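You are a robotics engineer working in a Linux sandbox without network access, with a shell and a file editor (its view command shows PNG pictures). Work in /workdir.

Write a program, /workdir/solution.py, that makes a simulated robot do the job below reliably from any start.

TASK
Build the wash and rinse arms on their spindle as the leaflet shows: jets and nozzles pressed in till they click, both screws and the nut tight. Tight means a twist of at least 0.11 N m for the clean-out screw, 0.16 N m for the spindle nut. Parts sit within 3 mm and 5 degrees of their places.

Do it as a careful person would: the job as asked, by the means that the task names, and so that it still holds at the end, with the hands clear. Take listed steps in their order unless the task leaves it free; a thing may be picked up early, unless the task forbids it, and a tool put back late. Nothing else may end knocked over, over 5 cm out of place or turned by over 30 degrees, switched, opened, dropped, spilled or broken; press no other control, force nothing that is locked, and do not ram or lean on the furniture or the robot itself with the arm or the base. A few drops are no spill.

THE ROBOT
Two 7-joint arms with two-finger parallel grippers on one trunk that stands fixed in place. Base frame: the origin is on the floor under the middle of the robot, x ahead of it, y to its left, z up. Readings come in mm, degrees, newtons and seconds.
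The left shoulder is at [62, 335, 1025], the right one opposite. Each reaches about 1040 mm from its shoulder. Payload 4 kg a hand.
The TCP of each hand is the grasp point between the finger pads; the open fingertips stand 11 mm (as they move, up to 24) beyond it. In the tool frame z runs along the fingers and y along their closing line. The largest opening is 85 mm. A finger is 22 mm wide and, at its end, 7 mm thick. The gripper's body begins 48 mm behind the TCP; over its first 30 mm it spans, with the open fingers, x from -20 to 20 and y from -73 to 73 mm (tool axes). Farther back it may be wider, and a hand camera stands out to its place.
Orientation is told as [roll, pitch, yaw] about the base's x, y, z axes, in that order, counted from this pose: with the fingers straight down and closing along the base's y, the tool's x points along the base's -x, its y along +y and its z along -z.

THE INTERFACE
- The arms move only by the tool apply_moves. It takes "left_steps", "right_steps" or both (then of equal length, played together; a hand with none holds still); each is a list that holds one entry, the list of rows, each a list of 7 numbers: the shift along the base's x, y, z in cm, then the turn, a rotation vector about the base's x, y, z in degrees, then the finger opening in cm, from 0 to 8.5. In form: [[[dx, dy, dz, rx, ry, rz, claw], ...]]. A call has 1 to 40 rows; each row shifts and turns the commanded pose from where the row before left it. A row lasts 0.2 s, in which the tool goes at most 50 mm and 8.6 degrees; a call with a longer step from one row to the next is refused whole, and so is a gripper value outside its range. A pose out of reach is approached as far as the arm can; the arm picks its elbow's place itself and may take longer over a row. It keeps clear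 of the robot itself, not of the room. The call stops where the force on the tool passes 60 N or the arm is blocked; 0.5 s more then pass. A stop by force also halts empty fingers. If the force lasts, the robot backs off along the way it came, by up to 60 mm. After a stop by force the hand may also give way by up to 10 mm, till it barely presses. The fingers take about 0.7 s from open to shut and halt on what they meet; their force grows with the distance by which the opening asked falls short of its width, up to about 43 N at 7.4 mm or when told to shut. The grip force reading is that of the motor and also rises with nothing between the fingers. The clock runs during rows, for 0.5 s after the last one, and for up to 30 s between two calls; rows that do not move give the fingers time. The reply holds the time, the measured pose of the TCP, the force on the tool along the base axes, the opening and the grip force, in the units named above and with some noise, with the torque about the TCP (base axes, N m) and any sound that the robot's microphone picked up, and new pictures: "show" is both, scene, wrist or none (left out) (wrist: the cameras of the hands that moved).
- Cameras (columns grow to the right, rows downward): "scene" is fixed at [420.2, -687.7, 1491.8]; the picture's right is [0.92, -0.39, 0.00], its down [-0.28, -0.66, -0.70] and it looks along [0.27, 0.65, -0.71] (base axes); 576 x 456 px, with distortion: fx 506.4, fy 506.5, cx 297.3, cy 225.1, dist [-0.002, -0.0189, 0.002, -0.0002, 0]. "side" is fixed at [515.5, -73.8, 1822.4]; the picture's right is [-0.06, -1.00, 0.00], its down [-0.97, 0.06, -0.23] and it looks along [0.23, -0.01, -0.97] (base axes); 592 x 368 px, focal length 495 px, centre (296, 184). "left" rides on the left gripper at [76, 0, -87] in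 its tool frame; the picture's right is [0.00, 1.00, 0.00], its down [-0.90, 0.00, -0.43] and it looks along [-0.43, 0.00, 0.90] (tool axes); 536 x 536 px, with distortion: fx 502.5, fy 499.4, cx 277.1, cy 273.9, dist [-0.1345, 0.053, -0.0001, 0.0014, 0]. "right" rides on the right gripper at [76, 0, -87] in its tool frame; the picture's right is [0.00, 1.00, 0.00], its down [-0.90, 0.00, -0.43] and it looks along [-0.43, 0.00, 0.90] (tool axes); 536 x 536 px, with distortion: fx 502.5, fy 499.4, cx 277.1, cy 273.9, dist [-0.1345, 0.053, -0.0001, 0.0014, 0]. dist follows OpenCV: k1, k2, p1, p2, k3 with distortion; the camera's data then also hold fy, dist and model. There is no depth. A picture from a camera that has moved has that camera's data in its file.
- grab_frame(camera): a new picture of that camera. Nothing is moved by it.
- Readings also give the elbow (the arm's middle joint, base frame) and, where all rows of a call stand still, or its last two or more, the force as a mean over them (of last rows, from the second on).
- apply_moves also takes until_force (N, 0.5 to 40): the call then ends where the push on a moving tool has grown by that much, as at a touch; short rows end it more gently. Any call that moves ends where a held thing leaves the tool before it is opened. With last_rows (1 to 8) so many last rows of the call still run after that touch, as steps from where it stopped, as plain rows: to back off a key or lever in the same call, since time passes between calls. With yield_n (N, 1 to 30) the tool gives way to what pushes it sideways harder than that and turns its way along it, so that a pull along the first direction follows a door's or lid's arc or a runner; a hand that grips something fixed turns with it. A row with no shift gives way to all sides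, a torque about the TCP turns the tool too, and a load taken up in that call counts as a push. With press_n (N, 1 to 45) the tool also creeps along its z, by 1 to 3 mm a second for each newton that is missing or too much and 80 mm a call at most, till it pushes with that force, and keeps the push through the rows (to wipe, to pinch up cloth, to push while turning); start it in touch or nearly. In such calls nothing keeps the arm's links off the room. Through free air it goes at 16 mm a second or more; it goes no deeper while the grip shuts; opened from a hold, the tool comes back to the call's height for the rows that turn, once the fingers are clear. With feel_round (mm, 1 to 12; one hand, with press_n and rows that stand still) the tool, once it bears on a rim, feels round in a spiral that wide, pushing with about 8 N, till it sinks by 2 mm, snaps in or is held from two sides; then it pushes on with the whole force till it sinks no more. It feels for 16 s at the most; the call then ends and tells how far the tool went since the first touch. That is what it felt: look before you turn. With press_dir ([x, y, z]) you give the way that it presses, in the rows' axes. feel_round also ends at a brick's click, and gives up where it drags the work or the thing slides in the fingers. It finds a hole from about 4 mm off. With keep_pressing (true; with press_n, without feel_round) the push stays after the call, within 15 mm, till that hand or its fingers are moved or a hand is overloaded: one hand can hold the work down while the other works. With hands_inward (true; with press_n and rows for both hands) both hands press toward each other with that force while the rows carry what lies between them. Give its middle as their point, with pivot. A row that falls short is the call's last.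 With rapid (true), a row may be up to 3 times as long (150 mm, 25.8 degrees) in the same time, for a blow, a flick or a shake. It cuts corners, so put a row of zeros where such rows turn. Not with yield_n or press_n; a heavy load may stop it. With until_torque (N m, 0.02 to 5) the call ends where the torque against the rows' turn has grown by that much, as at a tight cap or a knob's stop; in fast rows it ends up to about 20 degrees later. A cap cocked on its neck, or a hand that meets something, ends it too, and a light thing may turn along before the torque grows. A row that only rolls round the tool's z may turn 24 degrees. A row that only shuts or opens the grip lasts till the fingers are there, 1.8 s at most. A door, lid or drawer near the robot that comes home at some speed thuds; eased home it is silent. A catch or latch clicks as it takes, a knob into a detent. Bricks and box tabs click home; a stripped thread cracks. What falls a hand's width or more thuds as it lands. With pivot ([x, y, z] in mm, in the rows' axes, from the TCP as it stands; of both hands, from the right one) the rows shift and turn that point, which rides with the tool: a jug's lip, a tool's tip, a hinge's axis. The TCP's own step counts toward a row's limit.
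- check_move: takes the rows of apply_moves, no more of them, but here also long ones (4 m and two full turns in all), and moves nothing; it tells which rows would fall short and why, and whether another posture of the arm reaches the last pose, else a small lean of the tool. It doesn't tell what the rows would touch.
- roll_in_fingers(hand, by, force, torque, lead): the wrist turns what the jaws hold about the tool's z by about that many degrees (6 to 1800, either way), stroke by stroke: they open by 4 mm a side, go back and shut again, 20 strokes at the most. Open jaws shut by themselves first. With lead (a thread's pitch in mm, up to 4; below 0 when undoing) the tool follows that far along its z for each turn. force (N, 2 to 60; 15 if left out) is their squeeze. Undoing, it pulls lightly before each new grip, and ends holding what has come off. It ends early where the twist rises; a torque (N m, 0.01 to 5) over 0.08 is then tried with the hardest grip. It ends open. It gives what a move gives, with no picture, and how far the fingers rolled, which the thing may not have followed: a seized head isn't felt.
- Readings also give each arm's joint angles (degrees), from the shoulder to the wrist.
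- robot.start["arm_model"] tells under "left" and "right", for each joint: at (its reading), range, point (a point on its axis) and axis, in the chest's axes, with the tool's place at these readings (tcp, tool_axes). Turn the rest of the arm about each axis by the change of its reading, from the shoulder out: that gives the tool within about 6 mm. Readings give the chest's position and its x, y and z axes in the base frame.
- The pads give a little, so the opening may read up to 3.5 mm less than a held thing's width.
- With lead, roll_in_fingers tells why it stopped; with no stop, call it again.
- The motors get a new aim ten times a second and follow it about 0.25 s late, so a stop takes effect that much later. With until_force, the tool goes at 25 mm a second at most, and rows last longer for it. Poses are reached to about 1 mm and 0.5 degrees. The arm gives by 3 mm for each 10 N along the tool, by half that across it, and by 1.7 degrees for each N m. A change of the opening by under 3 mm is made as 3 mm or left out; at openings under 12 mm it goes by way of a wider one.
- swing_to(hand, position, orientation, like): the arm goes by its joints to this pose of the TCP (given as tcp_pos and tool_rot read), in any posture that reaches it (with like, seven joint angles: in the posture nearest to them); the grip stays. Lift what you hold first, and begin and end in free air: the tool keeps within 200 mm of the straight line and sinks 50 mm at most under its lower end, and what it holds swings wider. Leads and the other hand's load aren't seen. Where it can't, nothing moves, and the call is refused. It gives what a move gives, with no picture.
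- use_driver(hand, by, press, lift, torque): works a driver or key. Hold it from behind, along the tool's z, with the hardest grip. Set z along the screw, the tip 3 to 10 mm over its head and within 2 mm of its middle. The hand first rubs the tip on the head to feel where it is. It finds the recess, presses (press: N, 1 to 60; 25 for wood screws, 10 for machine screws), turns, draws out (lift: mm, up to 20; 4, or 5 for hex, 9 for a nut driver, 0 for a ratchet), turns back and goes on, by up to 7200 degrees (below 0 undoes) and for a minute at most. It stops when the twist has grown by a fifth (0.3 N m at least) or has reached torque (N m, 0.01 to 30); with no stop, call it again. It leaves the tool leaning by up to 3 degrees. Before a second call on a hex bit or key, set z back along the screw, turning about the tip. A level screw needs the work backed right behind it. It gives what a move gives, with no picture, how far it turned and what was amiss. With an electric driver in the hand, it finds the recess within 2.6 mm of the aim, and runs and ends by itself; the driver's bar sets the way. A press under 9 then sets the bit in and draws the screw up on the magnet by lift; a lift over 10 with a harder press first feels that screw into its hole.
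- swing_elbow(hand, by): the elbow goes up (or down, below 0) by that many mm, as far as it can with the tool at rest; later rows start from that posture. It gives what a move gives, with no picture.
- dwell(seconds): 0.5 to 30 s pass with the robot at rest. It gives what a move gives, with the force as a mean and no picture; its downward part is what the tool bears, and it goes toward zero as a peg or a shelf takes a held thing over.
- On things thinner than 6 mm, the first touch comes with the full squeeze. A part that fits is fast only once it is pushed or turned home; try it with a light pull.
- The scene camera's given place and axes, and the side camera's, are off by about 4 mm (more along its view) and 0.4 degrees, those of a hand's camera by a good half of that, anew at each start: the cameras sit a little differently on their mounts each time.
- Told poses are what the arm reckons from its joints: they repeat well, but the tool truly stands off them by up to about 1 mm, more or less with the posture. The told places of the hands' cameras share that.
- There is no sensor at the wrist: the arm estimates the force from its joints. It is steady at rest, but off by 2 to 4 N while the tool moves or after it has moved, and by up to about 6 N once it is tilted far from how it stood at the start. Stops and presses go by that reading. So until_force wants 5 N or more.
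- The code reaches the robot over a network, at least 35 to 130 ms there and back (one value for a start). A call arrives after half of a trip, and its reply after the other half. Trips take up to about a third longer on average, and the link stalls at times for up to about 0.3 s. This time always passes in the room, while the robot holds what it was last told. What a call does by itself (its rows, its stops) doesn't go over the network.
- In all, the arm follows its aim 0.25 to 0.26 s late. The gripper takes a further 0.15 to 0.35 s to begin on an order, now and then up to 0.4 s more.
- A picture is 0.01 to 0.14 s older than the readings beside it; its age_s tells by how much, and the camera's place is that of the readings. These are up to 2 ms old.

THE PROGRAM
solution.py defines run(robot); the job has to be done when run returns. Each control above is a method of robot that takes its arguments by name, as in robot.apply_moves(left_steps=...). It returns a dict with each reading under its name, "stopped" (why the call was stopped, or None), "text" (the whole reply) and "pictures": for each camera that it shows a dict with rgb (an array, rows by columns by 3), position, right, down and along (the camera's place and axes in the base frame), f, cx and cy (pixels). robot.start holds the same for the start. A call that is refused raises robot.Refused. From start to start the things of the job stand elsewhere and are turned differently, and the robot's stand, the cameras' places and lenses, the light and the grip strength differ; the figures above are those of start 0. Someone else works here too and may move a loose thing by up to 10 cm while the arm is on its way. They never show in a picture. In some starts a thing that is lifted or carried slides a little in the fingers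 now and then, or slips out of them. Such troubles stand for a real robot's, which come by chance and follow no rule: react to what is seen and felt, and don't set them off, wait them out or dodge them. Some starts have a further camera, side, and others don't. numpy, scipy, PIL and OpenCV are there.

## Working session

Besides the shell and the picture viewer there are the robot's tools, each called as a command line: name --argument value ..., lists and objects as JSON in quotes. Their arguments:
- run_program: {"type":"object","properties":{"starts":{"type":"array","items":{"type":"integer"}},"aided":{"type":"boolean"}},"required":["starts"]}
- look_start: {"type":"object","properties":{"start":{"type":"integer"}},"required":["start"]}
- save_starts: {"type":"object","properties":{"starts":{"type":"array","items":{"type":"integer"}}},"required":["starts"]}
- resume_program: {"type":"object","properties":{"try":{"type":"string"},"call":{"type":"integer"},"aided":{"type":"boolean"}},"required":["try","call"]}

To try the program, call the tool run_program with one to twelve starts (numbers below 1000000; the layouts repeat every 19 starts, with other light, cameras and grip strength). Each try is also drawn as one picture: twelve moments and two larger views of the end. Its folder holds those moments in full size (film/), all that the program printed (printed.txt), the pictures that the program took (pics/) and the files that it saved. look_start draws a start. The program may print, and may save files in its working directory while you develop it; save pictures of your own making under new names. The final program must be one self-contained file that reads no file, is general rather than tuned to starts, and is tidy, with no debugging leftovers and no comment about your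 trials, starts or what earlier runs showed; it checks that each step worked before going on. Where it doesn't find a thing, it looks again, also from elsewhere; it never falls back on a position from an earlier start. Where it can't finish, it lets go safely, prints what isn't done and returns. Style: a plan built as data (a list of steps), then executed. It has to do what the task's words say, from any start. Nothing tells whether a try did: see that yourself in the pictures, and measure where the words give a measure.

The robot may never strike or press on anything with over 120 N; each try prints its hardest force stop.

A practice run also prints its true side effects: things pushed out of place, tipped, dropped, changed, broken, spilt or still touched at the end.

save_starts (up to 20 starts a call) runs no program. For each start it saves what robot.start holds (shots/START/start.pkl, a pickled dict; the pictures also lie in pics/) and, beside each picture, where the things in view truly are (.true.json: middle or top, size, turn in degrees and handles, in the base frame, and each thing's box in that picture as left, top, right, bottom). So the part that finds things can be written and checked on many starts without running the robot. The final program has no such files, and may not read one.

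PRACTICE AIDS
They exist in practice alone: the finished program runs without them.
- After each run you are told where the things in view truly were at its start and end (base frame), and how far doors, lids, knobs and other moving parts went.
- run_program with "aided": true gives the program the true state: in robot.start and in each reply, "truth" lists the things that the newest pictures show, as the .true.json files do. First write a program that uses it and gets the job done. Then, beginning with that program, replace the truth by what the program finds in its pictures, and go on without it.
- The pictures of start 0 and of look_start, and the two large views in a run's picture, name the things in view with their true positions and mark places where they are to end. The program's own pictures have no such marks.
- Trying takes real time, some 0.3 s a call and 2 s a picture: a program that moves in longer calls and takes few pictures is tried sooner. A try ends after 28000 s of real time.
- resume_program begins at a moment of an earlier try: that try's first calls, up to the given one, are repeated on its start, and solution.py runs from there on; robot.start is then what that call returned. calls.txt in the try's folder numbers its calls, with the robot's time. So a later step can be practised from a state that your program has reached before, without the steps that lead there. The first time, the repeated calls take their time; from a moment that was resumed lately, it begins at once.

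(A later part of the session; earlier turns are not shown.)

```bash
cd /workdir && wc -l src/*.py && cat src/motion.py
```

```text
    58 src/dbg.py
    21 src/e1.py
    41 src/e2.py
    25 src/e3.py
    14 src/e4.py
    23 src/e5.py
    29 src/e6.py
    16 src/e7.py
    22 src/e8.py
    10 src/e9.py
   758 src/job.py
   249 src/motion.py
   108 src/motion_v0.py
   153 src/parts.py
   129 src/stray0.py
    35 src/t11.py
    21 src/t12.py
   217 src/vision.py
  1929 total
import contextlib

import cv2
import numpy as np
from scipy.spatial.transform import Rotation

UP = np.array([0.0, 0.0, 1.0])
FINGERS_DOWN = np.diag([-1.0, 1.0, -1.0])
EASY_POSTURE = [0, 30, 0, 90, 0, 30, 0]
WRIST = 309.5          # from the TCP back to the wrist
SHORTEST_SPAN, LONGEST_SPAN = 280, 720     # from the shoulder to the wrist
CAMERA = np.array([76.0, 0, -87])
ATTEMPTS = 6
CRUISE = 990           # with the TCP this high, hand and load clear the spindle


class Trouble(Exception):
    """A step did not work out, and may be tried again."""


class Moved(Trouble):
    """The stand, or something on it, is not where it was last seen."""


class Lost(Trouble):
    """A loose part is neither in the fingers nor standing ready."""

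    def __init__(self, hand, part, what):
        super().__init__(f'the {part.name} {what}')
        hand.part = None
        if part.outline is None and not hand.astray:
            hand.astray = part


class Failure(Exception):
    """A step did not work out, and another attempt would not help."""


# ---------------------------------------------------------------- geometry

def heading(angle):
    """The level unit vector at this angle (degrees) from the base's x."""
    return np.array([np.cos(np.radians(angle)), np.sin(np.radians(angle)), 0.0])


def unit(vectors):
    return vectors / np.maximum(np.linalg.norm(vectors, axis=-1, keepdims=True), 1e-9)


def grid(xs, ys, zs=(0.0,)):
    return np.stack(np.meshgrid(xs, ys, zs), axis=-1).reshape(-1, 3)


def bearing(vector):
    return float(np.degrees(np.arctan2(vector[1], vector[0])))


def wrap(angle, period=360.0):
    return (angle + period / 2) % period - period / 2


def at_height(point, z):
    return np.array([point[0], point[1], z], float)


def gap(a, b):
    """The level distance of two points."""
    return float(np.hypot(a[0] - b[0], a[1] - b[1]))


def lean(azimuth, tilt):
    """Tool axes with the fingers pointing down and, by tilt, toward azimuth; the camera rides on that side."""
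    sin, cos = np.sin(np.radians(tilt)), np.cos(np.radians(tilt))
    x = heading(azimuth) * cos + UP * sin
    z = heading(azimuth) * sin - UP * cos
    return np.column_stack([x, np.cross(z, x), z])


def finger_end(width):
    """How far the fingertips stand beyond the TCP at this opening."""
    return float(np.interp(width, [0, 15, 24, 30, 44, 60, 72, 85], [24.3, 24.7, 24.5, 24.0, 22.4, 19.1, 15.8, 11.1]))


def toe(rot, width):
    """From the TCP to the lowest place between the fingertips, in the base's axes."""
    return rot @ np.array([-11.0 if rot[2, 0] > 0.05 else 0.0, 0.0, finger_end(width)])


def hand_points(width):
    """Points on a hand that opens to 4 mm a side over this width, up to its wrist, in the tool's axes."""
    end = finger_end(width)
    fingers = [grid([-half, 0, half], np.outer([-1, 1], [width / 2 + 1, width / 2 + 4 + thick]).ravel(), [end - back])
               for back, half, thick in ((0, 10, 7), (1.5, 11, 7), (10, 11, 8), (22, 11, 10), (35, 14, 17), (50, 18, 30))]
    return np.vstack([*fingers, grid([-20, 20], [-60, -30, 0, 30, 60], [-48, -78]), grid([-42, 0, 42], [-42, 0, 42], [-100, -150, -210]),
                      grid([-60, 0, 60], [-60, 0, 60], [-260, -310, -360]), CAMERA + grid([-24, 24], [-24, 0, 24], [-24, 12])])


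def clearance(points, posts):
    """How far each set of points stays clear of posts, which are rows of x, y, top and radius."""
    aside = np.linalg.norm(points[..., None, :2] - posts[:, :2], axis=-1) - posts[:, 3]
    return np.maximum(aside, points[..., None, 2] - posts[:, 2]).min(axis=(-2, -1))


# ---------------------------------------------------------------- the hands

class Hand:
    """One arm: moves through waypoints, keeps track of the commanded pose and of what it holds."""

    def __init__(self, robot, side):
        self.robot, self.side = robot, side
        self.shoulder = np.array(robot.start['chest position']) + [62, 335 if side == 'left' else -335, 0]
        self.clicked = False
        self.part, self.hold = None, np.zeros(3)    # what it holds, and where that part's top is in the tool's axes
        self.read(robot.start)
        self.aim, self.aim_rot = self.pos, self.rot
        self.opening = self.width
        self.camera_shift = np.zeros(3)
        self.origin = self.pos, self.rot            # where it took the last part, and in which pose
        self.others, self.seats = [], []            # where more of that kind stand, and where parts have stood
        self.astray, self.ready = None, None        # a part that got away, and its top's place once it stands again

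    def read(self, reply):
        self.reply = reply
        self.pos = np.array(reply[self.side + '_tcp_pos'], float)
        turn = Rotation.from_euler('xyz', reply[self.side + '_tool_rot'], degrees=True)
        self.rot = turn.as_matrix() @ FINGERS_DOWN
        self.force = np.array(reply[self.side + '_ft_force'], float)
        self.width = reply[self.side + '_grip_width']
        self.stopped = reply.get('stopped')
        self.short = 'out of reach' in reply['text']
        self.listen(reply)
        if self.part and 'left the tool' in (self.stopped or ''):
            self.aim, self.aim_rot = self.pos, self.rot
            raise Lost(self, self.part, 'has slipped out of the fingers')

    def listen(self, reply):
        self.clicked |= any('snap' in line or 'click' in line for line in reply['text'].splitlines() if 'heard' in line)

    def call(self, control, **arguments):
        """Use one of the robot's own routines; it leaves the commanded pose where the tool is."""
        self.read(getattr(self.robot, control)(hand=self.side, **arguments))
        self.aim, self.aim_rot = self.pos, self.rot

    def swing(self, pos, rot):
        angles = Rotation.from_matrix(rot @ FINGERS_DOWN).as_euler('xyz', degrees=True)
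        self.call('swing_to', position=pos.tolist(), orientation=angles.tolist(), like=EASY_POSTURE)

    def steps(self, rows):
        claw = float(np.clip(self.opening, 0, 85)) / 10
        return {self.side + '_steps': [[[*(float(v) / 10 for v in row[:3]), *(float(v) for v in row[3:]), claw] for row in rows]]}

    def play(self, rows, **options):
        self.read(self.robot.apply_moves(**self.steps(rows), **options))

    def get_over(self, pos, rot):
        """Swing to high over a pose. True if the arm can come down to it from there."""
        if not self.reaches(pos, rot):
            return False
        try:
            self.swing(self.within_reach(at_height(pos, CRUISE), rot), rot)
        except self.robot.Refused as refusal:
            log('REFUSED', refusal)  #D
            return False
        text = self.robot.check_move(**self.steps([[*(pos + UP * 60 - self.aim), 0, 0, 0], [0, 0, -60, 0, 0, 0]]))['text']
        log('CHECK', self.reply[self.side + '_joint angles'], text[:300].replace('\n', '|'))  #D
        return 'every row is in reach' in text

    def move(self, *legs, opening=None, **options):
        """Go through legs of (TCP place, tool axes or None, mm a row). True if it came to the end."""
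        if opening is not None:
            self.opening = opening
        rows, pos, rot = [], self.aim, self.aim_rot
        for goal, goal_rot, step in legs:
            goal_rot = rot if goal_rot is None else goal_rot
            shift, turn = goal - pos, Rotation.from_matrix(goal_rot @ rot.T).as_rotvec(degrees=True)
            count = int(max(1, np.ceil(np.linalg.norm(shift) / step), np.ceil(np.linalg.norm(turn) / 8.4)))
            rows += [np.concatenate([shift, turn]) / count] * count
            pos, rot = goal, goal_rot
        rows = rows or [np.zeros(6)]
        while rows:
            batch, rows = rows[:40], rows[40:]
            self.play(batch, **options)
            if self.stopped or self.short:
                self.aim, self.aim_rot = self.pos, self.rot
                return False
        miss = self.pos - pos
        twist = Rotation.from_matrix(self.rot @ rot.T).as_rotvec()
        trust = 0.3 if np.linalg.norm(miss) < 2.5 else 1.0
        if np.abs(self.force).max() > 7:
            trust = 0.0
        self.aim, self.aim_rot = pos + trust * miss, Rotation.from_rotvec(trust * twist).as_matrix() @ rot
        return True

    def go(self, *legs, opening=None):
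        """The same through free air, where a stop is a trouble."""
        if not self.move(*legs, opening=opening):
            raise Trouble(f'the {self.side} hand did not get through ({self.stopped or "out of reach"})')

    def span(self, pos, rot):
        """The distance from the shoulder to the wrist in this pose."""
        return np.linalg.norm(pos - rot[:, 2] * WRIST - self.shoulder, axis=-1)

    def reaches(self, pos, rot):
        return (self.span(pos, rot) > SHORTEST_SPAN) & (self.span(pos, rot) < LONGEST_SPAN)

    def within_reach(self, pos, rot):
        """This place, shifted toward the shoulder or away from it as far as need be."""
        while not self.reaches(pos, rot):
            pos = pos + 4 * np.sign(500 - self.span(pos, rot)) * heading(bearing(pos - rot[:, 2] * WRIST - self.shoulder))
        return pos

    def travel(self, pos, rot, opening=None, height=CRUISE):
        """Go up, across at a height that clears what is on the way, and down."""
        if opening not in (None, self.opening) and self.aim[2] < 830:
            self.go((at_height(self.aim, 850), None, 25))
        legs = []
        if gap(self.aim, pos) > 60:
            if self.aim[2] < height:
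                legs.append((self.within_reach(at_height(self.aim, height), self.aim_rot), None, 40))
            legs.append((self.within_reach(at_height(pos, max(pos[2], height)), rot), rot, 45))
        self.go(*legs, (pos, rot, 35), opening=opening)

    def rise(self):
        if self.aim[2] < CRUISE - 5:
            self.go((self.aim + UP * min(50, CRUISE - self.aim[2]), None, 25), (self.within_reach(at_height(self.aim, CRUISE), self.aim_rot), None, 35))

    def settle(self, pos, rot, tolerance):
        """Go to a pose and mend what is left of the miss."""
        self.go((pos, rot, 6))
        for _ in range(3):
            if gap(self.pos, pos) <= tolerance:
                break
            self.aim = self.aim + 0.5 * (self.pos - self.aim)
            self.go((pos, rot, 6))

    def look(self):
        reply = self.robot.grab_frame(camera=self.side)
        self.listen(reply)
        return View(reply['pictures'][self.side], self)

    def held_top(self):
        """Where the middle of the held part's top is."""
        return self.pos + self.rot @ self.hold

    def carrying(self, top, rot=None):
        """The TCP's place that has the held part's top there."""
        return top - (self.aim_rot if rot is None else rot) @ self.hold
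```

```bash
cd /workdir && sed -n 1,420p src/job.py
```

```text
# ---------------------------------------------------------------- the job

class Job:
    """The steps of the work, and what is known of the things on the table."""

    def __init__(self, robot):
        self.robot = robot
        self.left, self.right = Hand(robot, 'left'), Hand(robot, 'right')
        self.rest = {self.left: np.array([590.0, 245, 1050]), self.right: np.array([600.0, -345, 1030])}
        self.spindle, self.plate = None, None
        self.angles = {}        # for each arm on the spindle, where its first half points
        self.steadied = False   # whether the left hand holds the rinse arm on the spindle
        self.tried = []         # the grips that have failed on a part that got away
        self.spot = None        # once a screw, jet or nozzle stands in its hole, where its top belongs

    # ---- looking about

    def wake(self):
        """Bring both hands over their mats and find how each camera sits, from the fingers in its picture."""
        for hand in (self.right, self.left):
            hand.swing(self.rest[hand], lean(0, 35))
            shifts = []
            for offset in ([25, 0, -20], [0, 0, 0]):
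                hand.go((self.rest[hand] + offset, lean(0, 35), 40), opening=85)
                self.robot.tag = 'calib'  #D
                view = hand.look()
                place, _, score = view.fit(turned(pad_marks(85.2), view.rot), view.tcp, reach=8, rise=9, step=1.0, hide=False)
                if score < 0.4:
                    raise Trouble(f'the {hand.side} camera does not show its fingers')
                shifts.append((view.tcp - place) @ view.rot)
            hand.camera_shift = hand.camera_shift + np.mean(shifts, axis=0)
            log('calib', np.round(shifts, 2), score)  #D

    def park(self, hand):
        if hand is self.left and self.steadied:
            self.steadied = False
            self.let_go(hand, 60)
        if np.linalg.norm(hand.aim - self.rest[hand]) > 5:
            hand.travel(self.rest[hand], lean(0, 35), opening=None if hand.part else 85)

    def other(self, hand):
        return self.left if hand is self.right else self.right

    def overlook(self, hand, place, height, azimuth, tilt=35):
        """Take a picture from this height with the place in its middle."""
        rot = lean(azimuth, tilt)
        along = rot @ [-0.43, 0, 0.9]
        pos = place + along * (height - place[2]) / along[2] - rot @ CAMERA
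        hand.travel(hand.within_reach(pos, rot), rot, opening=None if hand.part else 85)
        return hand.look()

    def find_stand(self):
        hand = self.right
        self.park(self.other(hand))
        middle = np.array([735.0, -75, STAND.top]) if self.spindle is None else at_height(self.spindle, STAND.top)
        self.robot.tag = 'stand'  #D
        for offset in ([0, 0, 0], [-90, 0, 0], [80, 0, 0], [0, 90, 0], [0, -90, 0]):
            view = self.overlook(hand, middle + offset, 1130, bearing(middle - hand.shoulder))
            found = view.search(STAND, STAND.top, on_mat=False)
            if self.angles and not found:       # the arms may hide its boss
                found = [view.fit(STAND.outline, middle, self.plate, reach=6, swing=4, step=1.0)]
            log('stand', found[:2])  #D
            if found and found[0][2] >= STAND.clear:
                self.spindle, plate, _ = found[0]
                for arm in self.angles:
                    self.angles[arm] += wrap(plate - self.plate, 180)
                self.plate = plate
                self.sight_arms(view)
                return
        raise Trouble('the stand is not to be seen')

    def sight_spindle(self, view):
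        """Measure the spindle's place anew in a close picture."""
        place, angle, score = view.fit(STAND.marks, at_height(self.spindle, STAND.top), self.plate, reach=6, swing=3, step=1.0)
        tip, _, tip_score = view.fit(TIP_MARKS, at_height(self.spindle, SPINDLE_TIP), reach=4.5, step=0.4, hide=False)
        log('spindle', place.round(1), round(angle, 1), round(score, 2), tip.round(2), round(tip_score, 2))  #D
        if tip_score < 0.3 or score < 0.15:
            raise Moved('the stand is not where it was')
        self.spindle = tip

    def sight_plate(self, view):
        """See that the stand is still there."""
        place, angle, score = view.fit(STAND.outline, at_height(self.spindle, STAND.top), self.plate, reach=6, swing=4, step=1.0)
        log('plate', place.round(1), round(angle, 1), round(score, 2))  #D
        if score < STAND.clear:
            raise Moved('the stand is not where it was')
        self.plate = angle

    def sight_arm(self, view, arm):
        """Note where an arm on the spindle points."""
        _, angle, score = view.fit(arm.outline, at_height(self.spindle, arm.seated), self.angles[arm], reach=3, swing=90, step=1.2)
        log('arm', arm.name, round(angle, 1), round(score, 2), 'expected', round(self.angles[arm], 1))  #D
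        self.robot.show(arm.name, 'stand')  #D
        if score < 0.25:
            raise Moved(f'the {arm.name} is not to be seen on the spindle')
        self.angles[arm] += wrap(angle - self.angles[arm], 180)

    def sight_arms(self, view):
        """Note where the arms point. The wash arm cannot be measured while the rinse arm lies over it."""
        for arm in reversed(self.angles):
            if all(abs(wrap(self.angles[arm] - angle, 180)) > 15 for upper, angle in self.angles.items() if upper.bar > arm.bar):
                self.sight_arm(view, arm)

    def survey(self):
        """Look at the stand from above and note where its arms point."""
        self.park(self.left)
        self.robot.tag = 'arm'  #D
        view = self.overlook(self.right, at_height(self.spindle, 850), 1150, bearing(self.spindle - self.right.shoulder))
        self.sight_plate(view)
        self.sight_arms(view)

    def find(self, hand, part):
        """Look over the hand's mat for a part of this kind. Gives its top's place and its angle."""
        self.robot.tag = 'survey'  #D
        if hand.ready is not None:
            place, hand.ready = hand.ready, None
            return place, 0.0
        for offset in ([0, 0, 0], [50, -45, -30], [-40, 45, 0]):
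            hand.travel(self.rest[hand] + offset, lean(0, 35), opening=85)
            found = hand.look().search(part, part.top, on_mat=True)
            log('find', part.name, [(p[:2].round(1).tolist(), round(a), round(s, 2)) for p, a, s in found])  #D
            hand.others = [place for place, _, _ in found[1:]]
            if found:
                return found[0][:2]
        raise Lost(hand, part, 'is not on its mat')

    # ---- taking and holding

    def take(self, hand, part):
        """Pick a part off its mat, unless the hand has it already."""
        if hand.part is part:
            return
        place, angle = self.find(hand, part)
        azimuth = 0.0
        if part.outline is not None:
            azimuth = min((wrap(angle + turn) for turn in (part.skew, -part.skew, 180 + part.skew, 180 - part.skew)),
                          key=lambda turn: hand.span(place, lean(turn, part.tilt)))
        rot = lean(azimuth, part.tilt)
        hand.origin = place, rot
        hand.travel(at_height(place, 797) - toe(rot, part.diameter), rot, opening=part.diameter + 10)
        self.robot.tag = 'near'  #D
        view = hand.look()
        place, angle, score = view.fit(part.marks, place, angle, reach=5, swing=0 if part.outline is None else 2, step=0.5)
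        log('near', place.round(2), round(angle, 1), round(score, 2), view.tinted(part.tint, place + part.face).mean())  #D
        self.robot.show(part.name, near=place)  #D
        if score < part.clear * 0.8 or view.tinted(part.tint, place + part.face).mean() < part.share / 2:
            raise Lost(hand, part, 'is not where it was seen')
        if place[2] == part.top:
            hand.seats.append([*place[:2], MAT + 8, min(part.diameter / 2, 11)])
        self.grasp(hand, part, place, place - UP * part.grip - heading(azimuth) * 1.5 - toe(rot, part.diameter), rot, part.grip + 4)
        self.check_hold(hand)

    def grasp(self, hand, part, point, pos, rot, height):
        """Come down to this pose, gently from that height on, shut the fingers on the part at the point and lift it."""
        hand.go((pos + UP * height, rot, 15))
        if not hand.move((pos, rot, 4), until_force=9) and hand.pos[2] > pos[2] + 2:
            hand.go((hand.pos + UP * 40, None, 20))
            raise Lost(hand, part, 'does not go between the fingers')
        hand.part, hand.hold, hand.origin = part, (point - hand.pos) @ hand.rot * [1, 0, 1], (point, rot)
        hand.go(opening=0)
        hand.go((pos + UP * 14, rot, 4), (pos + UP * 45, rot, 16))
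        self.check_width(hand)

    def check_width(self, hand):
        if abs(hand.width + 0.6 - hand.part.diameter) > 2.5:
            part = hand.part
            self.put_back(hand)
            raise Lost(hand, part, 'does not sit in the fingers')

    def check_hold(self, hand, view=None):
        """See that the part is still in the fingers, and how it sits there."""
        part = hand.part
        self.check_width(hand)
        self.robot.tag = 'held'  #D
        view = view or hand.look()
        top, _, score = view.fit(part.rims, hand.held_top(), reach=3, step=0.4)
        slid, _, slid_score = view.fit(part.rims, hand.held_top(), reach=4.8, rise=6, step=0.6)
        log('slid', (slid - top).round(1), round(slid_score - score, 2))  #D
        if slid_score > score + 0.08:
            top, score = slid, slid_score
        log('held', part.name, 'shift', ((top - hand.held_top()) @ spin(bearing(hand.rot[:, 0]))).round(2), round(score, 2), top.round(1))  #D
        self.robot.show(part.name, near=top)  #D
        if score >= part.clear * 0.7:
            hand.hold = (top - hand.pos) @ hand.rot

    def let_go(self, hand, rise, wider=10):
        hand.part = None
        hand.go(opening=hand.width + wider)
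        hand.go((hand.aim + UP * 12, None, 6), (hand.aim + UP * rise, None, 25))

    def put_back(self, hand):
        """Set what the hand holds down where it was taken."""
        if hand.part and hand.width > 5:
            place, rot = hand.origin
            hand.travel(hand.carrying(place + UP * 40, rot), rot)
            self.lower(hand, place[2], 4)
        self.let_go(hand, 40)

    # ---- a part that got away

    def recover(self, hand, part):
        """Find a part that got away, and handle it till it stands upright to be taken as usual."""
        if hand.part:
            self.put_back(hand)
        for _ in range(4):
            hand.rise()
            hand.swing(self.rest[hand], lean(0, 35))
            self.park(self.other(hand))
            middle, axis, floor, posts = self.hunt(hand, part)
            if axis[2] < -0.988:
                hand.astray, hand.ready = None, middle - axis * part.middle
                return
            if gap(middle, self.spindle) < 190:
                for arm in reversed(self.angles):
                    self.turn(arm, bearing(middle - self.spindle) + 90, 30, 180)
            self.regrip(hand, part, middle, axis, floor, posts)
        raise Trouble(f'the {part.name} does not stand up')

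    def built(self):
        """The spindle and the arms on it, as posts."""
        return [[*self.spindle[:2], NUT.seated, 30]] + [[*(self.spindle + heading(angle) * radius)[:2], arm.seated + 15, 22]
                                                        for arm, angle in self.angles.items() for radius in range(-126, 127, 21)]

    def hunt(self, hand, part):
        """Look for a part, farther and farther from where it last was.

        Gives the middle of its head, its axis, the height of the floor under it and the low things round it as posts.
        """
        last, seen = at_height(hand.origin[0], MAT), []
        known = [(place - UP * part.height / 3, part.diameter / 2 + 5) for place in hand.others]
        known += [(np.array([x, y, top - 25]), radius + 15) for x, y, top, radius in self.built()] + [(at_height(self.spindle, 790), 45)]
        centres = sorted(grid([640, 800], self.rest[hand][1] + np.array([-230, 0, 230]), [MAT]), key=lambda centre: gap(centre, last))
        for centre in [last, *centres]:
            self.robot.tag = 'hunt'  #D
            view = self.overlook(hand, centre, 1130, bearing(centre - hand.shoulder))
            for place in sorted(view.blobs(part, known), key=lambda place: gap(place, last)):
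                if not 525 < place[0] < 940 or any(gap(place, other) < 12 for other in seen):
                    continue
                seen.append(place)
                azimuth = bearing(place - hand.shoulder)
                self.robot.tag = 'examine'  #D
                views = [self.overlook(hand, place + spin(azimuth) @ offset, 1060, azimuth) for offset in ([17, 105, 0], [-100, 0, 0], [17, -105, 0])]
                middle, axis, score = locate(views, part, place)
                log('locate', part.name, place.round(), middle.round(1), axis.round(2), round(score, 2))  #D
                self.robot.show(part.name, near=middle)  #D
                if score > 0.32:
                    around = at_height(middle, MAT) + grid(*[np.arange(-32, 33, 4)] * 2)
                    mat = around[views[1].tinted('purple', around)]
                    on_mat = np.linalg.norm(mat - middle, axis=1).min(initial=99) < 20 and gap(mat.mean(axis=0), middle) < 13
                    floor = MAT if on_mat or middle[2] - part.depth(axis) > MAT - 2 else TABLE
                    hand.origin = middle, hand.rot
                    return *at_rest(part, middle, axis, floor), floor, [[*point, 3] for point in mat if floor == TABLE]
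        raise Trouble(f'the {part.name} is not to be found')

    def surroundings(self, hand, stray):
        """Look over the hand's mat. Gives what stands there as posts, and a bare spot on the table."""
        self.park(hand)
        self.robot.tag = 'around'  #D
        view = hand.look()
        posts = hand.seats + self.built()
        for part in KITS[hand.side]:
            posts += [[*place, part.diameter / 2] for place, _, _ in view.search(part, part.top, on_mat=True) if gap(place, stray) > 14]
        places = grid(np.arange(570, 800, 10), self.rest[hand][1] + np.arange(-200, 201, 10), [TABLE])
        discs = places[:, None] + np.vstack([circle(size, count=16)[:, :3] for size in (20, 50, 80)])
        bare = (view.in_sight(discs) & view.tinted('pale', discs)).mean(axis=1)
        return posts, places[np.argmax(bare - np.linalg.norm(places - self.rest[hand], axis=1) / 2000)]

    def regrip(self, hand, part, middle, axis, floor, low):
        """Take a part as it lies and set it down on the bare table, upright if one turn of the hand can do that."""
        posts, spot = self.surroundings(hand, middle)
        posts = np.array(posts + low)
        shapes = [(part, middle, axis, 0)]
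        if abs(axis[2]) < 0.1:      # a lying part can be taken end to end as well, like a disc on its edge
            disc = Part(part.name, part.tint, part.height, 4, 0, 0, [(part.height, 0)], [0])
            shapes.append((disc, middle + axis * (part.height / 2 - part.middle), np.cross(UP, axis), 4))
        ways = sorted(((cost + extra, shape, point, *way) for shape, point, direction, extra in shapes
                       for cost, *way in regrips(hand, shape, point, direction, floor, posts)), key=lambda way: way[0])
        log('ways', len(ways), spot, [(round(w[0], 1), w[1].diameter, round(bearing(w[4][:, 2])), round(np.degrees(np.arccos(-w[4][2, 2])) * np.sign(w[4][2, 0])), round(w[5]), w[6]) for w in ways[:5]])  #D
        for _, part, middle, pos, rot, tilt, goal in ways[:60]:
            if not any(gap(pos - rot[:, 2] * 100, other) < 12 for other in self.tried) and hand.get_over(pos, rot):
                break
        else:
            self.tried = []
            raise Trouble(f'the {part.name} lies where the fingers cannot take it')
        self.tried.append(pos - rot[:, 2] * 100)
        hand.go((pos + UP * 60, rot, 35), opening=part.diameter + 8)
        log('hold', ((middle - pos) @ rot).round(1))  #D
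        self.grasp(hand, part, middle, pos, rot, 30)
        self.robot.tag = 'regrip'; hand.look(); self.robot.show(part.name, near=middle)  #D
        self.tried = []
        hand.rise()
        rest = spot + UP * part.depth(lean(0, goal)[:, 2])
        for turn in (0, 30, -30, 60, -60, 90, -90) + (120, -120, 150, -150, 180) * (goal == 0):
            rot = lean(turn + 180 * (goal < 0), tilt)
            pos = hand.carrying(rest, rot)
            if clearance(pos + hand_points(part.diameter) @ rot.T, posts) > 8 and hand.get_over(pos, rot):
                hand.origin = rest, rot
                hand.go((pos + UP * 12, rot, 30))
                self.check_width(hand)
                log('set down', turn, tilt, goal, self.lower(hand, rest[2] - 4, 1.5, limit=5))  #D
                return self.let_go(hand, 30)
        raise Trouble(f'the hand finds no way to set the {part.name} down')

    # ---- rings and arms

    def over_spindle(self, hand, aside=0.0):
        """Bring the held part right over the spindle's tip. A closed one is held aside for the look."""
        part = hand.part
        self.park(self.other(hand))
        azimuth = bearing(self.spindle - hand.shoulder)
        rot = lean(azimuth, part.tilt)
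        for _ in range(4):
            expected = at_height(self.spindle, SPINDLE_TIP + 12 + part.height)
            hand.travel(hand.carrying(expected - heading(azimuth) * aside, rot), rot)
            self.robot.tag = 'tip'  #D
            view = hand.look()
            self.check_hold(hand, view)
            self.sight_spindle(view)
            if gap(self.spindle, hand.held_top() + heading(azimuth) * aside) < 2:
                hand.settle(hand.carrying(at_height(self.spindle, SPINDLE_TIP + 4 + part.height), rot), rot, 0.5)
                return
        raise Trouble(f'the {part.name} does not come over the spindle')

    def lower(self, hand, z, step, limit=8):
        """Lower the held part till its top is at height z or it bears on something. Gives how far it is short."""
        for _ in range(6):
            before = hand.held_top()[2]
            arrived = hand.move((hand.aim + UP * (z - before), None, step), until_force=limit)
            if arrived or hand.held_top()[2] > before - 1 or hand.held_top()[2] < z + 2.5:
                break
        return hand.held_top()[2] - z

    def feel_in(self, hand, radius, force=6):
        """Feel round with the held part till it drops into its place."""
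        hand.play([np.zeros(6)] * 3, press_n=force, press_dir=[0, 0, -1], feel_round=radius)
        hand.aim, hand.aim_rot = hand.pos, hand.rot

    def ease_over(self, hand, edge):
        """Lower the held part slowly past an edge at this height. Where it touches, lift it and try a little aside."""
        self.lower(hand, edge + hand.part.height + 7, 5)
        over, rot = hand.pos, hand.aim_rot
        for aside in [np.zeros(3), *(heading(angle) * radius for radius in (1.6, 3.0) for angle in range(0, 360, 60))]:
            hand.settle(over + aside, rot, 0.3)
            passed = hand.move((hand.aim - UP * 16, None, 1), until_force=5)
            log('ease', aside.round(1), passed, round(hand.held_top()[2] - hand.part.height - edge, 1), hand.force)  #D
            if passed or hand.pos[2] < over[2] - 13:
                return True
            hand.move((at_height(hand.aim, over[2]), None, 4))
        return False

    def slide_down(self, hand):
        """Lower the held part along the spindle. True once it is on its seat."""
        part = hand.part
        if part is WASH_ARM and not self.ease_over(hand, BUSH.seated):
            return False
        for _ in range(3):
            short = self.lower(hand, part.seated - 1.5, 5) - 1.5
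            log('lowered', round(short, 1))  #D
            if short < 4.5:
                return True
            self.feel_in(hand, 3)
        return False

    def stack(self, part):
        """Slide a ring or an arm down the spindle."""
        hand = self.left
        self.take(hand, part)
        self.over_spindle(hand)
        if not self.slide_down(hand):
            hand.go((at_height(hand.aim, CRUISE - 20), None, 15))
            raise Trouble(f'the {part.name} does not go down the spindle')
        self.let_go(hand, 955 - hand.aim[2])

    def see_stacked(self, part):
        """See that a ring or an arm lies on its seat."""
        self.robot.tag = 'placed'  #D
        seat = at_height(self.spindle, part.seated)
        view = self.overlook(self.left, seat, 1130, bearing(self.spindle - self.left.shoulder))
        self.robot.show(part.name, 'stand')  #D
        self.sight_plate(view)
        if part.outline is not None:
            self.angles[part] = self.working_angle(part)
            self.sight_arm(view, part)
        elif view.fit(part.rims, seat, reach=2)[2] < 0.28:
            raise Trouble(f'the {part.name} is not to be seen on its seat')
        log('seen', part.name, view.fit(part.rims, seat, reach=2)[2])  #D

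    # ---- turning the arms

    def working_angle(self, arm):
        """Where a half of this arm points while the right hand fills its holes."""
        return bearing(self.right.shoulder - self.spindle) if arm is WASH_ARM else -62.0

    def least_tilt(self, hand, places, azimuth):
        """The most upright pose in which the shut fingertips reach all these places."""
        for tilt in range(10, 50, 5):
            rot = lean(azimuth, tilt)
            if all(hand.span(place - toe(rot, 0), rot) < LONGEST_SPAN - 8 for place in places):
                break
        return rot

    def push_round(self, arm, by):
        """Push an arm round with the right hand's fingertips, by this angle or as far as one push takes it."""
        hand, way, radius = self.right, np.sign(by), 100.0
        toward = bearing(hand.shoulder - self.spindle)
        start = toward + way * ((way * (self.angles[arm] - toward) + 85) % 180 - 85)
        by = way * min(abs(by), 115 - way * (start - toward))
        z = arm.bar - 13

        def lead(angle):
            across = np.radians(angle - toward)
            return np.degrees(np.arcsin((12 * abs(np.sin(across)) + 7.5 * abs(np.cos(across)) + arm.breadth / 2) / radius))

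        first, last = start - way * (lead(start) + 7), start + by - way * lead(start + by)
        slow = way * max(way * last - 8, way * first)
        angles = [*np.arange(first, slow, way * 4), *np.arange(slow, last, way * 1.2), last]
        places = [at_height(self.spindle, z) + heading(angle) * radius + heading(toward) * 8 for angle in angles]
        rot = self.least_tilt(hand, places, toward + 180)
        path = [place - toe(rot, 0) for place in places]
```

```bash
cd /workdir && sed -n 420,760p src/job.py
```

```text
        path = [place - toe(rot, 0) for place in places]
        self.park(self.left)
        hand.travel(path[0] + UP * (NUT.seated + 5 - z), rot, opening=0)
        if hand.move((path[0], rot, 5), until_force=9):
            hand.move(*[(pos, rot, 45) for pos in path[1:]], until_force=14)
            self.angles[arm] += by
        back = -way * heading(bearing(hand.pos + toe(rot, 0) - self.spindle) + 90) * 5
        hand.go((hand.aim + back, None, 5), (at_height(hand.aim + back, 945), None, 20))
        self.survey()

    def turn(self, arm, angle, tolerance, period=360):
        """Turn an arm till its first half points that way (with a period of 180, either half)."""
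        for _ in range(7):
            if abs(wrap(angle - self.angles[arm], period)) <= tolerance:
                return
            self.push_round(arm, wrap(angle - self.angles[arm], period))
        raise Trouble(f'the {arm.name} does not turn as it should')

    def present(self, arm, half):
        self.turn(arm, self.working_angle(arm) - 180 * half, 10)

    # ---- screws, jets and nozzles

    def over_hole(self, part, half, radius):
        """Bring the held part right over its hole. Gives the hole's place."""
        hand, arm = self.right, part.arm
        azimuth = bearing(self.spindle - hand.shoulder)
        if arm is RINSE_ARM:
            azimuth = bearing(self.spindle + heading(self.working_angle(arm)) * radius - hand.shoulder)
        rot = lean(azimuth, part.tilt)
        nadir = (rot @ (CAMERA - hand.hold)) * [1, 1, 0]
        for _ in range(3):
            outward = heading(self.angles[arm] + 180 * half)
            hole = at_height(self.spindle, arm.bar) + outward * radius
            pos = hand.carrying(hole + UP * (30 + part.height) - nadir, rot)
            hand.travel(pos, rot, height=pos[2] if hand.aim[1] < self.spindle[1] - 130 else CRUISE)
            self.robot.tag = 'hole'  #D
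            view = hand.look()
            self.check_hold(hand, view)
            hub, angle, score = view.fit(arm.marks, at_height(self.spindle, arm.seated), self.angles[arm], reach=2.5, swing=12, step=0.8)
            guess = at_height(hub, arm.bar) + heading(angle + 180 * half) * radius
            hole, _, hole_score = view.fit(part.hole, guess, reach=2, step=0.3)
            log('hole', hub.round(1), round(angle, 1), round(score, 2), hole.round(2), (hole - guess).round(1), round(hole_score, 2))  #D
            self.robot.show(arm.name)  #D
            if score < 0.2 or hole_score < 0.2:
                raise Moved(f'the hole for the {part.name} is not to be seen')
            self.angles[arm] = angle
            if gap(hole, view.eye) < 10:
                hand.go((hand.carrying(hole + UP * (22 + part.height), rot), rot, 20))
                hand.settle(hand.carrying(hole + UP * (3 + part.height), rot), rot, 0.3)
                log('miss', (hand.held_top() - hole).round(2))  #D
                return hole
        raise Trouble(f'the {part.name} does not come over its hole')

    def enter(self, part, half, radius):
        """Set a part from the mat into its hole, as deep as it goes freely."""
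        hand, arm = self.right, part.arm
        if not hand.part:
            self.present(arm, half)
        if arm is WASH_ARM:
            self.park(self.left)
        elif not self.steadied:
            self.steady(arm, 1 - half)
        self.take(hand, part)
        hole = self.over_hole(part, half, radius)
        hand.clicked = False
        expected = arm.bar + part.height - part.free - arm.dip * radius
        hand.move((hand.aim + UP * (expected - 3 - hand.held_top()[2]), None, 2))
        short = hand.held_top()[2] - expected
        log('entered', round(short, 1), (hand.held_top() - hole).round(1), hand.force)  #D
        self.robot.tag = 'entered'; hand.look(); self.robot.show(part.name, arm.name, near=hole)  #D
        slack = max(part.free - 1.5, 3.5)
        if short > slack or part.free < slack:      # a short way in cannot be told from standing on the rim
            self.feel_in(hand, 2, force=9)
            log('felt', round(hand.held_top()[2] - expected, 1), (hand.held_top() - hole).round(1), hand.force)  #D
        if hand.held_top()[2] - expected > slack:
            self.reject(part, 'does not enter its hole')
        self.spot = at_height(hole, part.seated) + heading(self.angles[arm] + 180 * half)

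    def reject(self, part, why):
        """Take a screw, jet or nozzle back to the mat, to be gripped anew."""
        self.spot = None
        self.right.go((self.right.aim + UP * 40, None, 8))
        self.put_back(self.right)
        raise Lost(self.right, part, why)

    def press(self, hand, most):
        """Press down in steps, keeping over the spot, till it clicks or the force is reached. Then ease off."""
        start, total, spot = hand.aim, np.zeros(3), self.spot
        down = -UP - hand.rot[:, 2] * [0.5, 0.5, 0]     # a leaning hand creeps forward under load
        while not (hand.clicked or hand.stopped) and hand.force[2] < min(most, 26) and total[2] > -40 and hand.held_top()[2] > spot[2] - 14:
            mend = np.clip(hand.force * 0.3 - (hand.held_top() - spot) * 1.5, -2, 2) * [1, 1, 0]
            hand.play([np.concatenate([down * 4 + mend, np.zeros(3)])])
            total = total + down * 4 + mend
        hand.aim = hand.pos if hand.stopped else start + total
        if not hand.clicked and 22 < hand.force[2] < most - 8:
            hand.play([np.zeros(6)] * 25, press_n=most, press_dir=unit(total).tolist())
            hand.aim, hand.aim_rot = hand.pos, hand.rot
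        log('pressed', hand.clicked, hand.force, (hand.held_top() - spot).round(1))  #D
        hand.move((at_height(start, hand.pos[2] + 1), None, 8))

    def push_home(self, part, radius, ahead):
        """See where a jet or nozzle stands in its hole, and press it with the shut fingertips, this far ahead of its middle."""
        hand = self.right
        azimuth = bearing(hand.rot[:, 0])
        rot = self.least_tilt(hand, [self.spot], azimuth)
        hand.go((at_height(self.spot - rot @ CAMERA, self.spot[2] + 52), rot, 25))
        self.robot.tag = 'stands'  #D
        top, _, score = hand.look().fit(part.rims, self.spot + UP * 2, reach=4, step=0.4)
        log('stands', (top - self.spot).round(1), round(score, 2), top.round(1)); self.robot.show(part.name, near=top)  #D
        if score >= part.clear:
            self.spot = at_height(top, part.seated)
        spot, dip = self.spot, part.arm.dip * radius
        hand.hold = np.array([-8.5 - ahead, 0, finger_end(0)])
        hand.go((hand.carrying(spot + UP * 26, rot), rot, 20), (hand.carrying(spot + UP * 14, rot), rot, 6), opening=0)
        hand.move((hand.carrying(spot - UP * (1 + dip)), None, 2))
        self.press(hand, 45)
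        gone = hand.held_top()[2] < spot[2] - 6 - dip and score < part.clear
        hand.go((hand.aim + UP * 30, None, 10))
        if gone and not hand.clicked:
            self.spot = None
            raise Lost(hand, part, 'has left its hole')

    def plug(self, part, half, radius):
        """Set a jet or a nozzle into its hole and press it till it clicks: in the grip, then with the shut fingertips."""
        hand = self.right
        if self.spot is None:
            self.enter(part, half, radius)
        spot = self.spot  #D
        if hand.part:
            self.press(hand, 26)
            self.robot.tag = 'pressed'; hand.look(); self.robot.show(part.name, part.arm.name, near=spot)  #D
            if not hand.clicked:
                self.check_hold(hand)
                if gap(hand.held_top(), self.spot) > 3.5:
                    self.reject(part, 'has tipped in the fingers')
            self.let_go(hand, 30, wider=16)
        for ahead in (0, -2.5, 2):
            if not hand.clicked:
                self.push_home(part, radius, ahead)
        self.robot.tag = 'done'; hand.look(); self.robot.show(part.name, part.arm.name, near=spot)  #D
        log('CLICKED', hand.clicked)  #D
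        if not hand.clicked:
            raise Trouble(f'the {part.name} does not click')
        self.spot = None

    def steady(self, arm, half):
        """Hold a half of the arm with the left hand, so that it stays put."""
        hand = self.left
        self.park(self.right)
        for z in (arm.bar + 45, arm.bar + 20):
            angle = self.angles[arm] + 180 * half
            rot = lean(angle + 180, 35)
            grasp = at_height(self.spindle, arm.bar - 12) + heading(angle) * 85 - toe(rot, arm.breadth)
            hand.travel(grasp + UP * (z - arm.bar + 12), rot, opening=arm.breadth + 24)
            self.robot.tag = 'bar'  #D
            hub, angle, score = hand.look().fit(arm.marks, at_height(self.spindle, arm.seated), self.angles[arm], reach=2.5, swing=8, step=0.8)
            log('bar', hub.round(1), round(angle, 1), round(score, 2))  #D
            if score < 0.25:
                raise Moved(f'the {arm.name} is not where it was')
            self.angles[arm] = angle
        rot = lean(angle + 180 * half + 180, 35)
        grasp = at_height(hub, arm.bar - 12) + heading(angle + 180 * half) * 85 - toe(rot, arm.breadth)
        hand.move((grasp, rot, 5), until_force=8)
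        self.steadied = True
        hand.go(opening=0)
        if abs(hand.width - arm.breadth) > 3:
            self.park(hand)
            raise Trouble(f'the {arm.name} is not in the fingers')

    def stand_back(self):
        self.park(self.right)
        self.park(self.left)

    def screw_in(self, half):
        """Stand a screw in its hole, take it from straight above and turn it tight."""
        hand = self.right
        if self.spot is None:
            self.enter(SCREW, half, 126)
        hand.part = None
        hand.go(opening=SCREW.diameter + 12)
        rot = lean(bearing(self.spindle - hand.shoulder), 0)
        hand.go((self.spot - UP * 10 - toe(rot, SCREW.diameter), rot, 5))
        self.robot.tag = 'stood'; hand.look(); self.robot.show(SCREW.name, WASH_ARM.name, near=self.spot)  #D
        turned_by = 0
        for _ in range(3):
            hand.call('roll_in_fingers', by=1440, force=15, torque=0.25, lead=SCREW.pitch)
            turned_by += hand.reply['fingers rolled']
            if hand.stopped:
                break
        tight = 'twist' in (hand.stopped or '')
        log('SCREW', turned_by, hand.stopped)  #D
        hand.opening = hand.width
        hand.go((hand.aim + UP * 70, None, 20))
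        self.unwind(hand)
        self.robot.show(SCREW.name, near=self.spot)  #D
        if not tight:
            raise Trouble('the clean-out screw does not get tight')
        self.spot = None

    def unwind(self, hand):
        """Roll the tool about its own axis till the last joint is near its middle."""
        by = hand.reply[hand.side + '_joint angles'][6] * (-1 if hand.side == 'left' else 1)
        count = int(abs(by) // 22 + 1)
        hand.play([np.concatenate([np.zeros(3), hand.rot[:, 2] * by / count])] * count)
        hand.aim, hand.aim_rot = hand.pos, hand.rot

    # ---- the nut

    def set_nut(self):
        """Set the nut on the spindle's stud, down to where its thread begins."""
        hand = self.left
        self.take(hand, NUT)
        self.over_spindle(hand, aside=32)
        short = self.lower(hand, NUT.seated, 2, limit=6)
        log('nut entered', round(short, 1))  #D
        if short > 12:
            self.feel_in(hand, 3)
            log('nut felt', hand.held_top().round(1))  #D
        if not 5 < hand.held_top()[2] - NUT.seated < 12:
            hand.go((hand.aim + UP * 40, None, 10))
            raise Trouble('the spindle nut does not go onto its stud')
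        hand.part = None

    def tighten_nut(self):
        """Turn the nut down, stroke by stroke, till two strokes have ended on a rising twist."""
        hand = self.left
        top, middle = hand.held_top(), bearing(self.spindle - hand.shoulder)

        def pose(angle, sunk=0.0):
            rot = lean(angle, NUT.tilt)
            return hand.carrying(top - UP * sunk, rot), rot

        def stroke(to, pitch):
            start = bearing(hand.aim_rot[:, 0])
            angles = np.linspace(start, to, int(abs(to - start) / 8) + 2)[1:]
            return [(*pose(angle, (start - angle) / 360 * pitch), 45) for angle in angles]

        half = max([10] + [a for a in range(15, 65, 5) if hand.span(*pose(middle + a)) < LONGEST_SPAN - 5])
        stops = 0
        while stops < 2 and top[2] > NUT.seated - 4:
            start = bearing(hand.rot[:, 0])
            hand.move(*stroke(middle - half, NUT.pitch), until_torque=0.6)
            top = top - UP * max(start - bearing(hand.rot[:, 0]), 10) / 360 * NUT.pitch
            stops = stops + 1 if hand.stopped and top[2] < NUT.seated + 1.5 else 0
            log('stroke', round(start - bearing(hand.rot[:, 0]), 1), top.round(1), stops)  #D
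            if stops < 2:
                hand.go(opening=NUT.diameter + 8)
                hand.go(*stroke(middle + half, 0))
                hand.go(opening=0)
        self.let_go(hand, 50)
        self.park(hand)
        if stops < 2:
            raise Failure('the spindle nut does not get tight')

    def swing_clear(self):
        self.turn(RINSE_ARM, self.working_angle(WASH_ARM), 25, 180)

    def line_up(self):
        """Turn both arms along the stand's plate, as the leaflet shows them: the lower one first, with the upper across it."""
        self.survey()
        for _ in range(7):
            by = wrap(self.plate - self.angles[WASH_ARM], 180)
            middle = self.angles[WASH_ARM] + by / 2 - np.sign(by) * 18
            self.turn(RINSE_ARM, middle + 90, max(8, 50 - abs(by) / 2), 180)
            by = wrap(self.plate - self.angles[WASH_ARM], 180)
            if abs(by) <= 2.5:
                return self.turn(RINSE_ARM, self.plate, 2.5, 180)
            self.push_round(WASH_ARM, by)
        raise Trouble('the arms do not line up')


def stacking(part):
    return [(f'slide the {part.name} down the spindle', Job.stack, part),
            (f'see the {part.name} on its seat', Job.see_stacked, part)]


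def screwing(half):
    return [('turn a clean-out screw tight into the wash arm', Job.screw_in, half),
            ('see where the wash arm points', Job.survey)]


def plugging(part, half, radii):
    return [(f'press a {part.name} into the {part.arm.name} till it clicks', Job.plug, part, half, radius) for radius in radii]


PLAN = [
    ('get ready', Job.wake),
    ('find the stand', Job.find_stand),
    *stacking(THRUST_WASHER), *stacking(BUSH), *stacking(WASH_ARM),
    *screwing(0), *screwing(1),
    *plugging(JET, 1, (44, 72, 100)), *plugging(JET, 0, (44, 72, 100)),
    *stacking(SPACER), *stacking(RINSE_ARM),
    *plugging(NOZZLE, 0, (58, 112)), ('let go of the rinse arm', Job.stand_back),
    *plugging(NOZZLE, 1, (58, 112)), ('let go of the rinse arm', Job.stand_back),
    ('swing the rinse arm clear of the mat', Job.swing_clear),
    *stacking(TOP_WASHER),
    ('set the spindle nut on', Job.set_nut),
    ('turn the spindle nut tight', Job.tighten_nut),
    ('line up the arms', Job.line_up),
    ('take the hands clear', Job.stand_back),
]


def carry_out(job, action, arguments):
    """Do one step; after a trouble, find again what has moved or got away, and try again."""
    moved = False
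    for attempt in range(ATTEMPTS):
        try:
            if moved:
                job.find_stand()
                moved = False
            for hand in (job.right, job.left):
                if hand.astray:
                    job.recover(hand, hand.astray)
            return action(job, *arguments)
        except Trouble as trouble:
            log('TROUBLE', trouble)  #D
            moved |= isinstance(trouble, Moved)
            if attempt == ATTEMPTS - 1:
                raise


def run(robot):
    robot = Spy(robot)  #D
    job = Job(robot)
    for number, (name, action, *arguments) in enumerate(PLAN):
        if robot.skip(job, number, name): continue  #D
        try:
            carry_out(job, action, arguments)
        except (Trouble, Failure, robot.Refused) as trouble:
            print(f'Stopped at {number}, because {trouble}.'); PLAN[number:] = []  #D
            print(f'Stopped, because {trouble}. Not done:', *(step[0] for step in PLAN[number:]), sep='\n- ')
            for hand in (job.right, job.left):
                with contextlib.suppress(Trouble, robot.Refused):
                    job.put_back(hand)
                    job.park(hand)
            return
    print('The arms are built.')
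```

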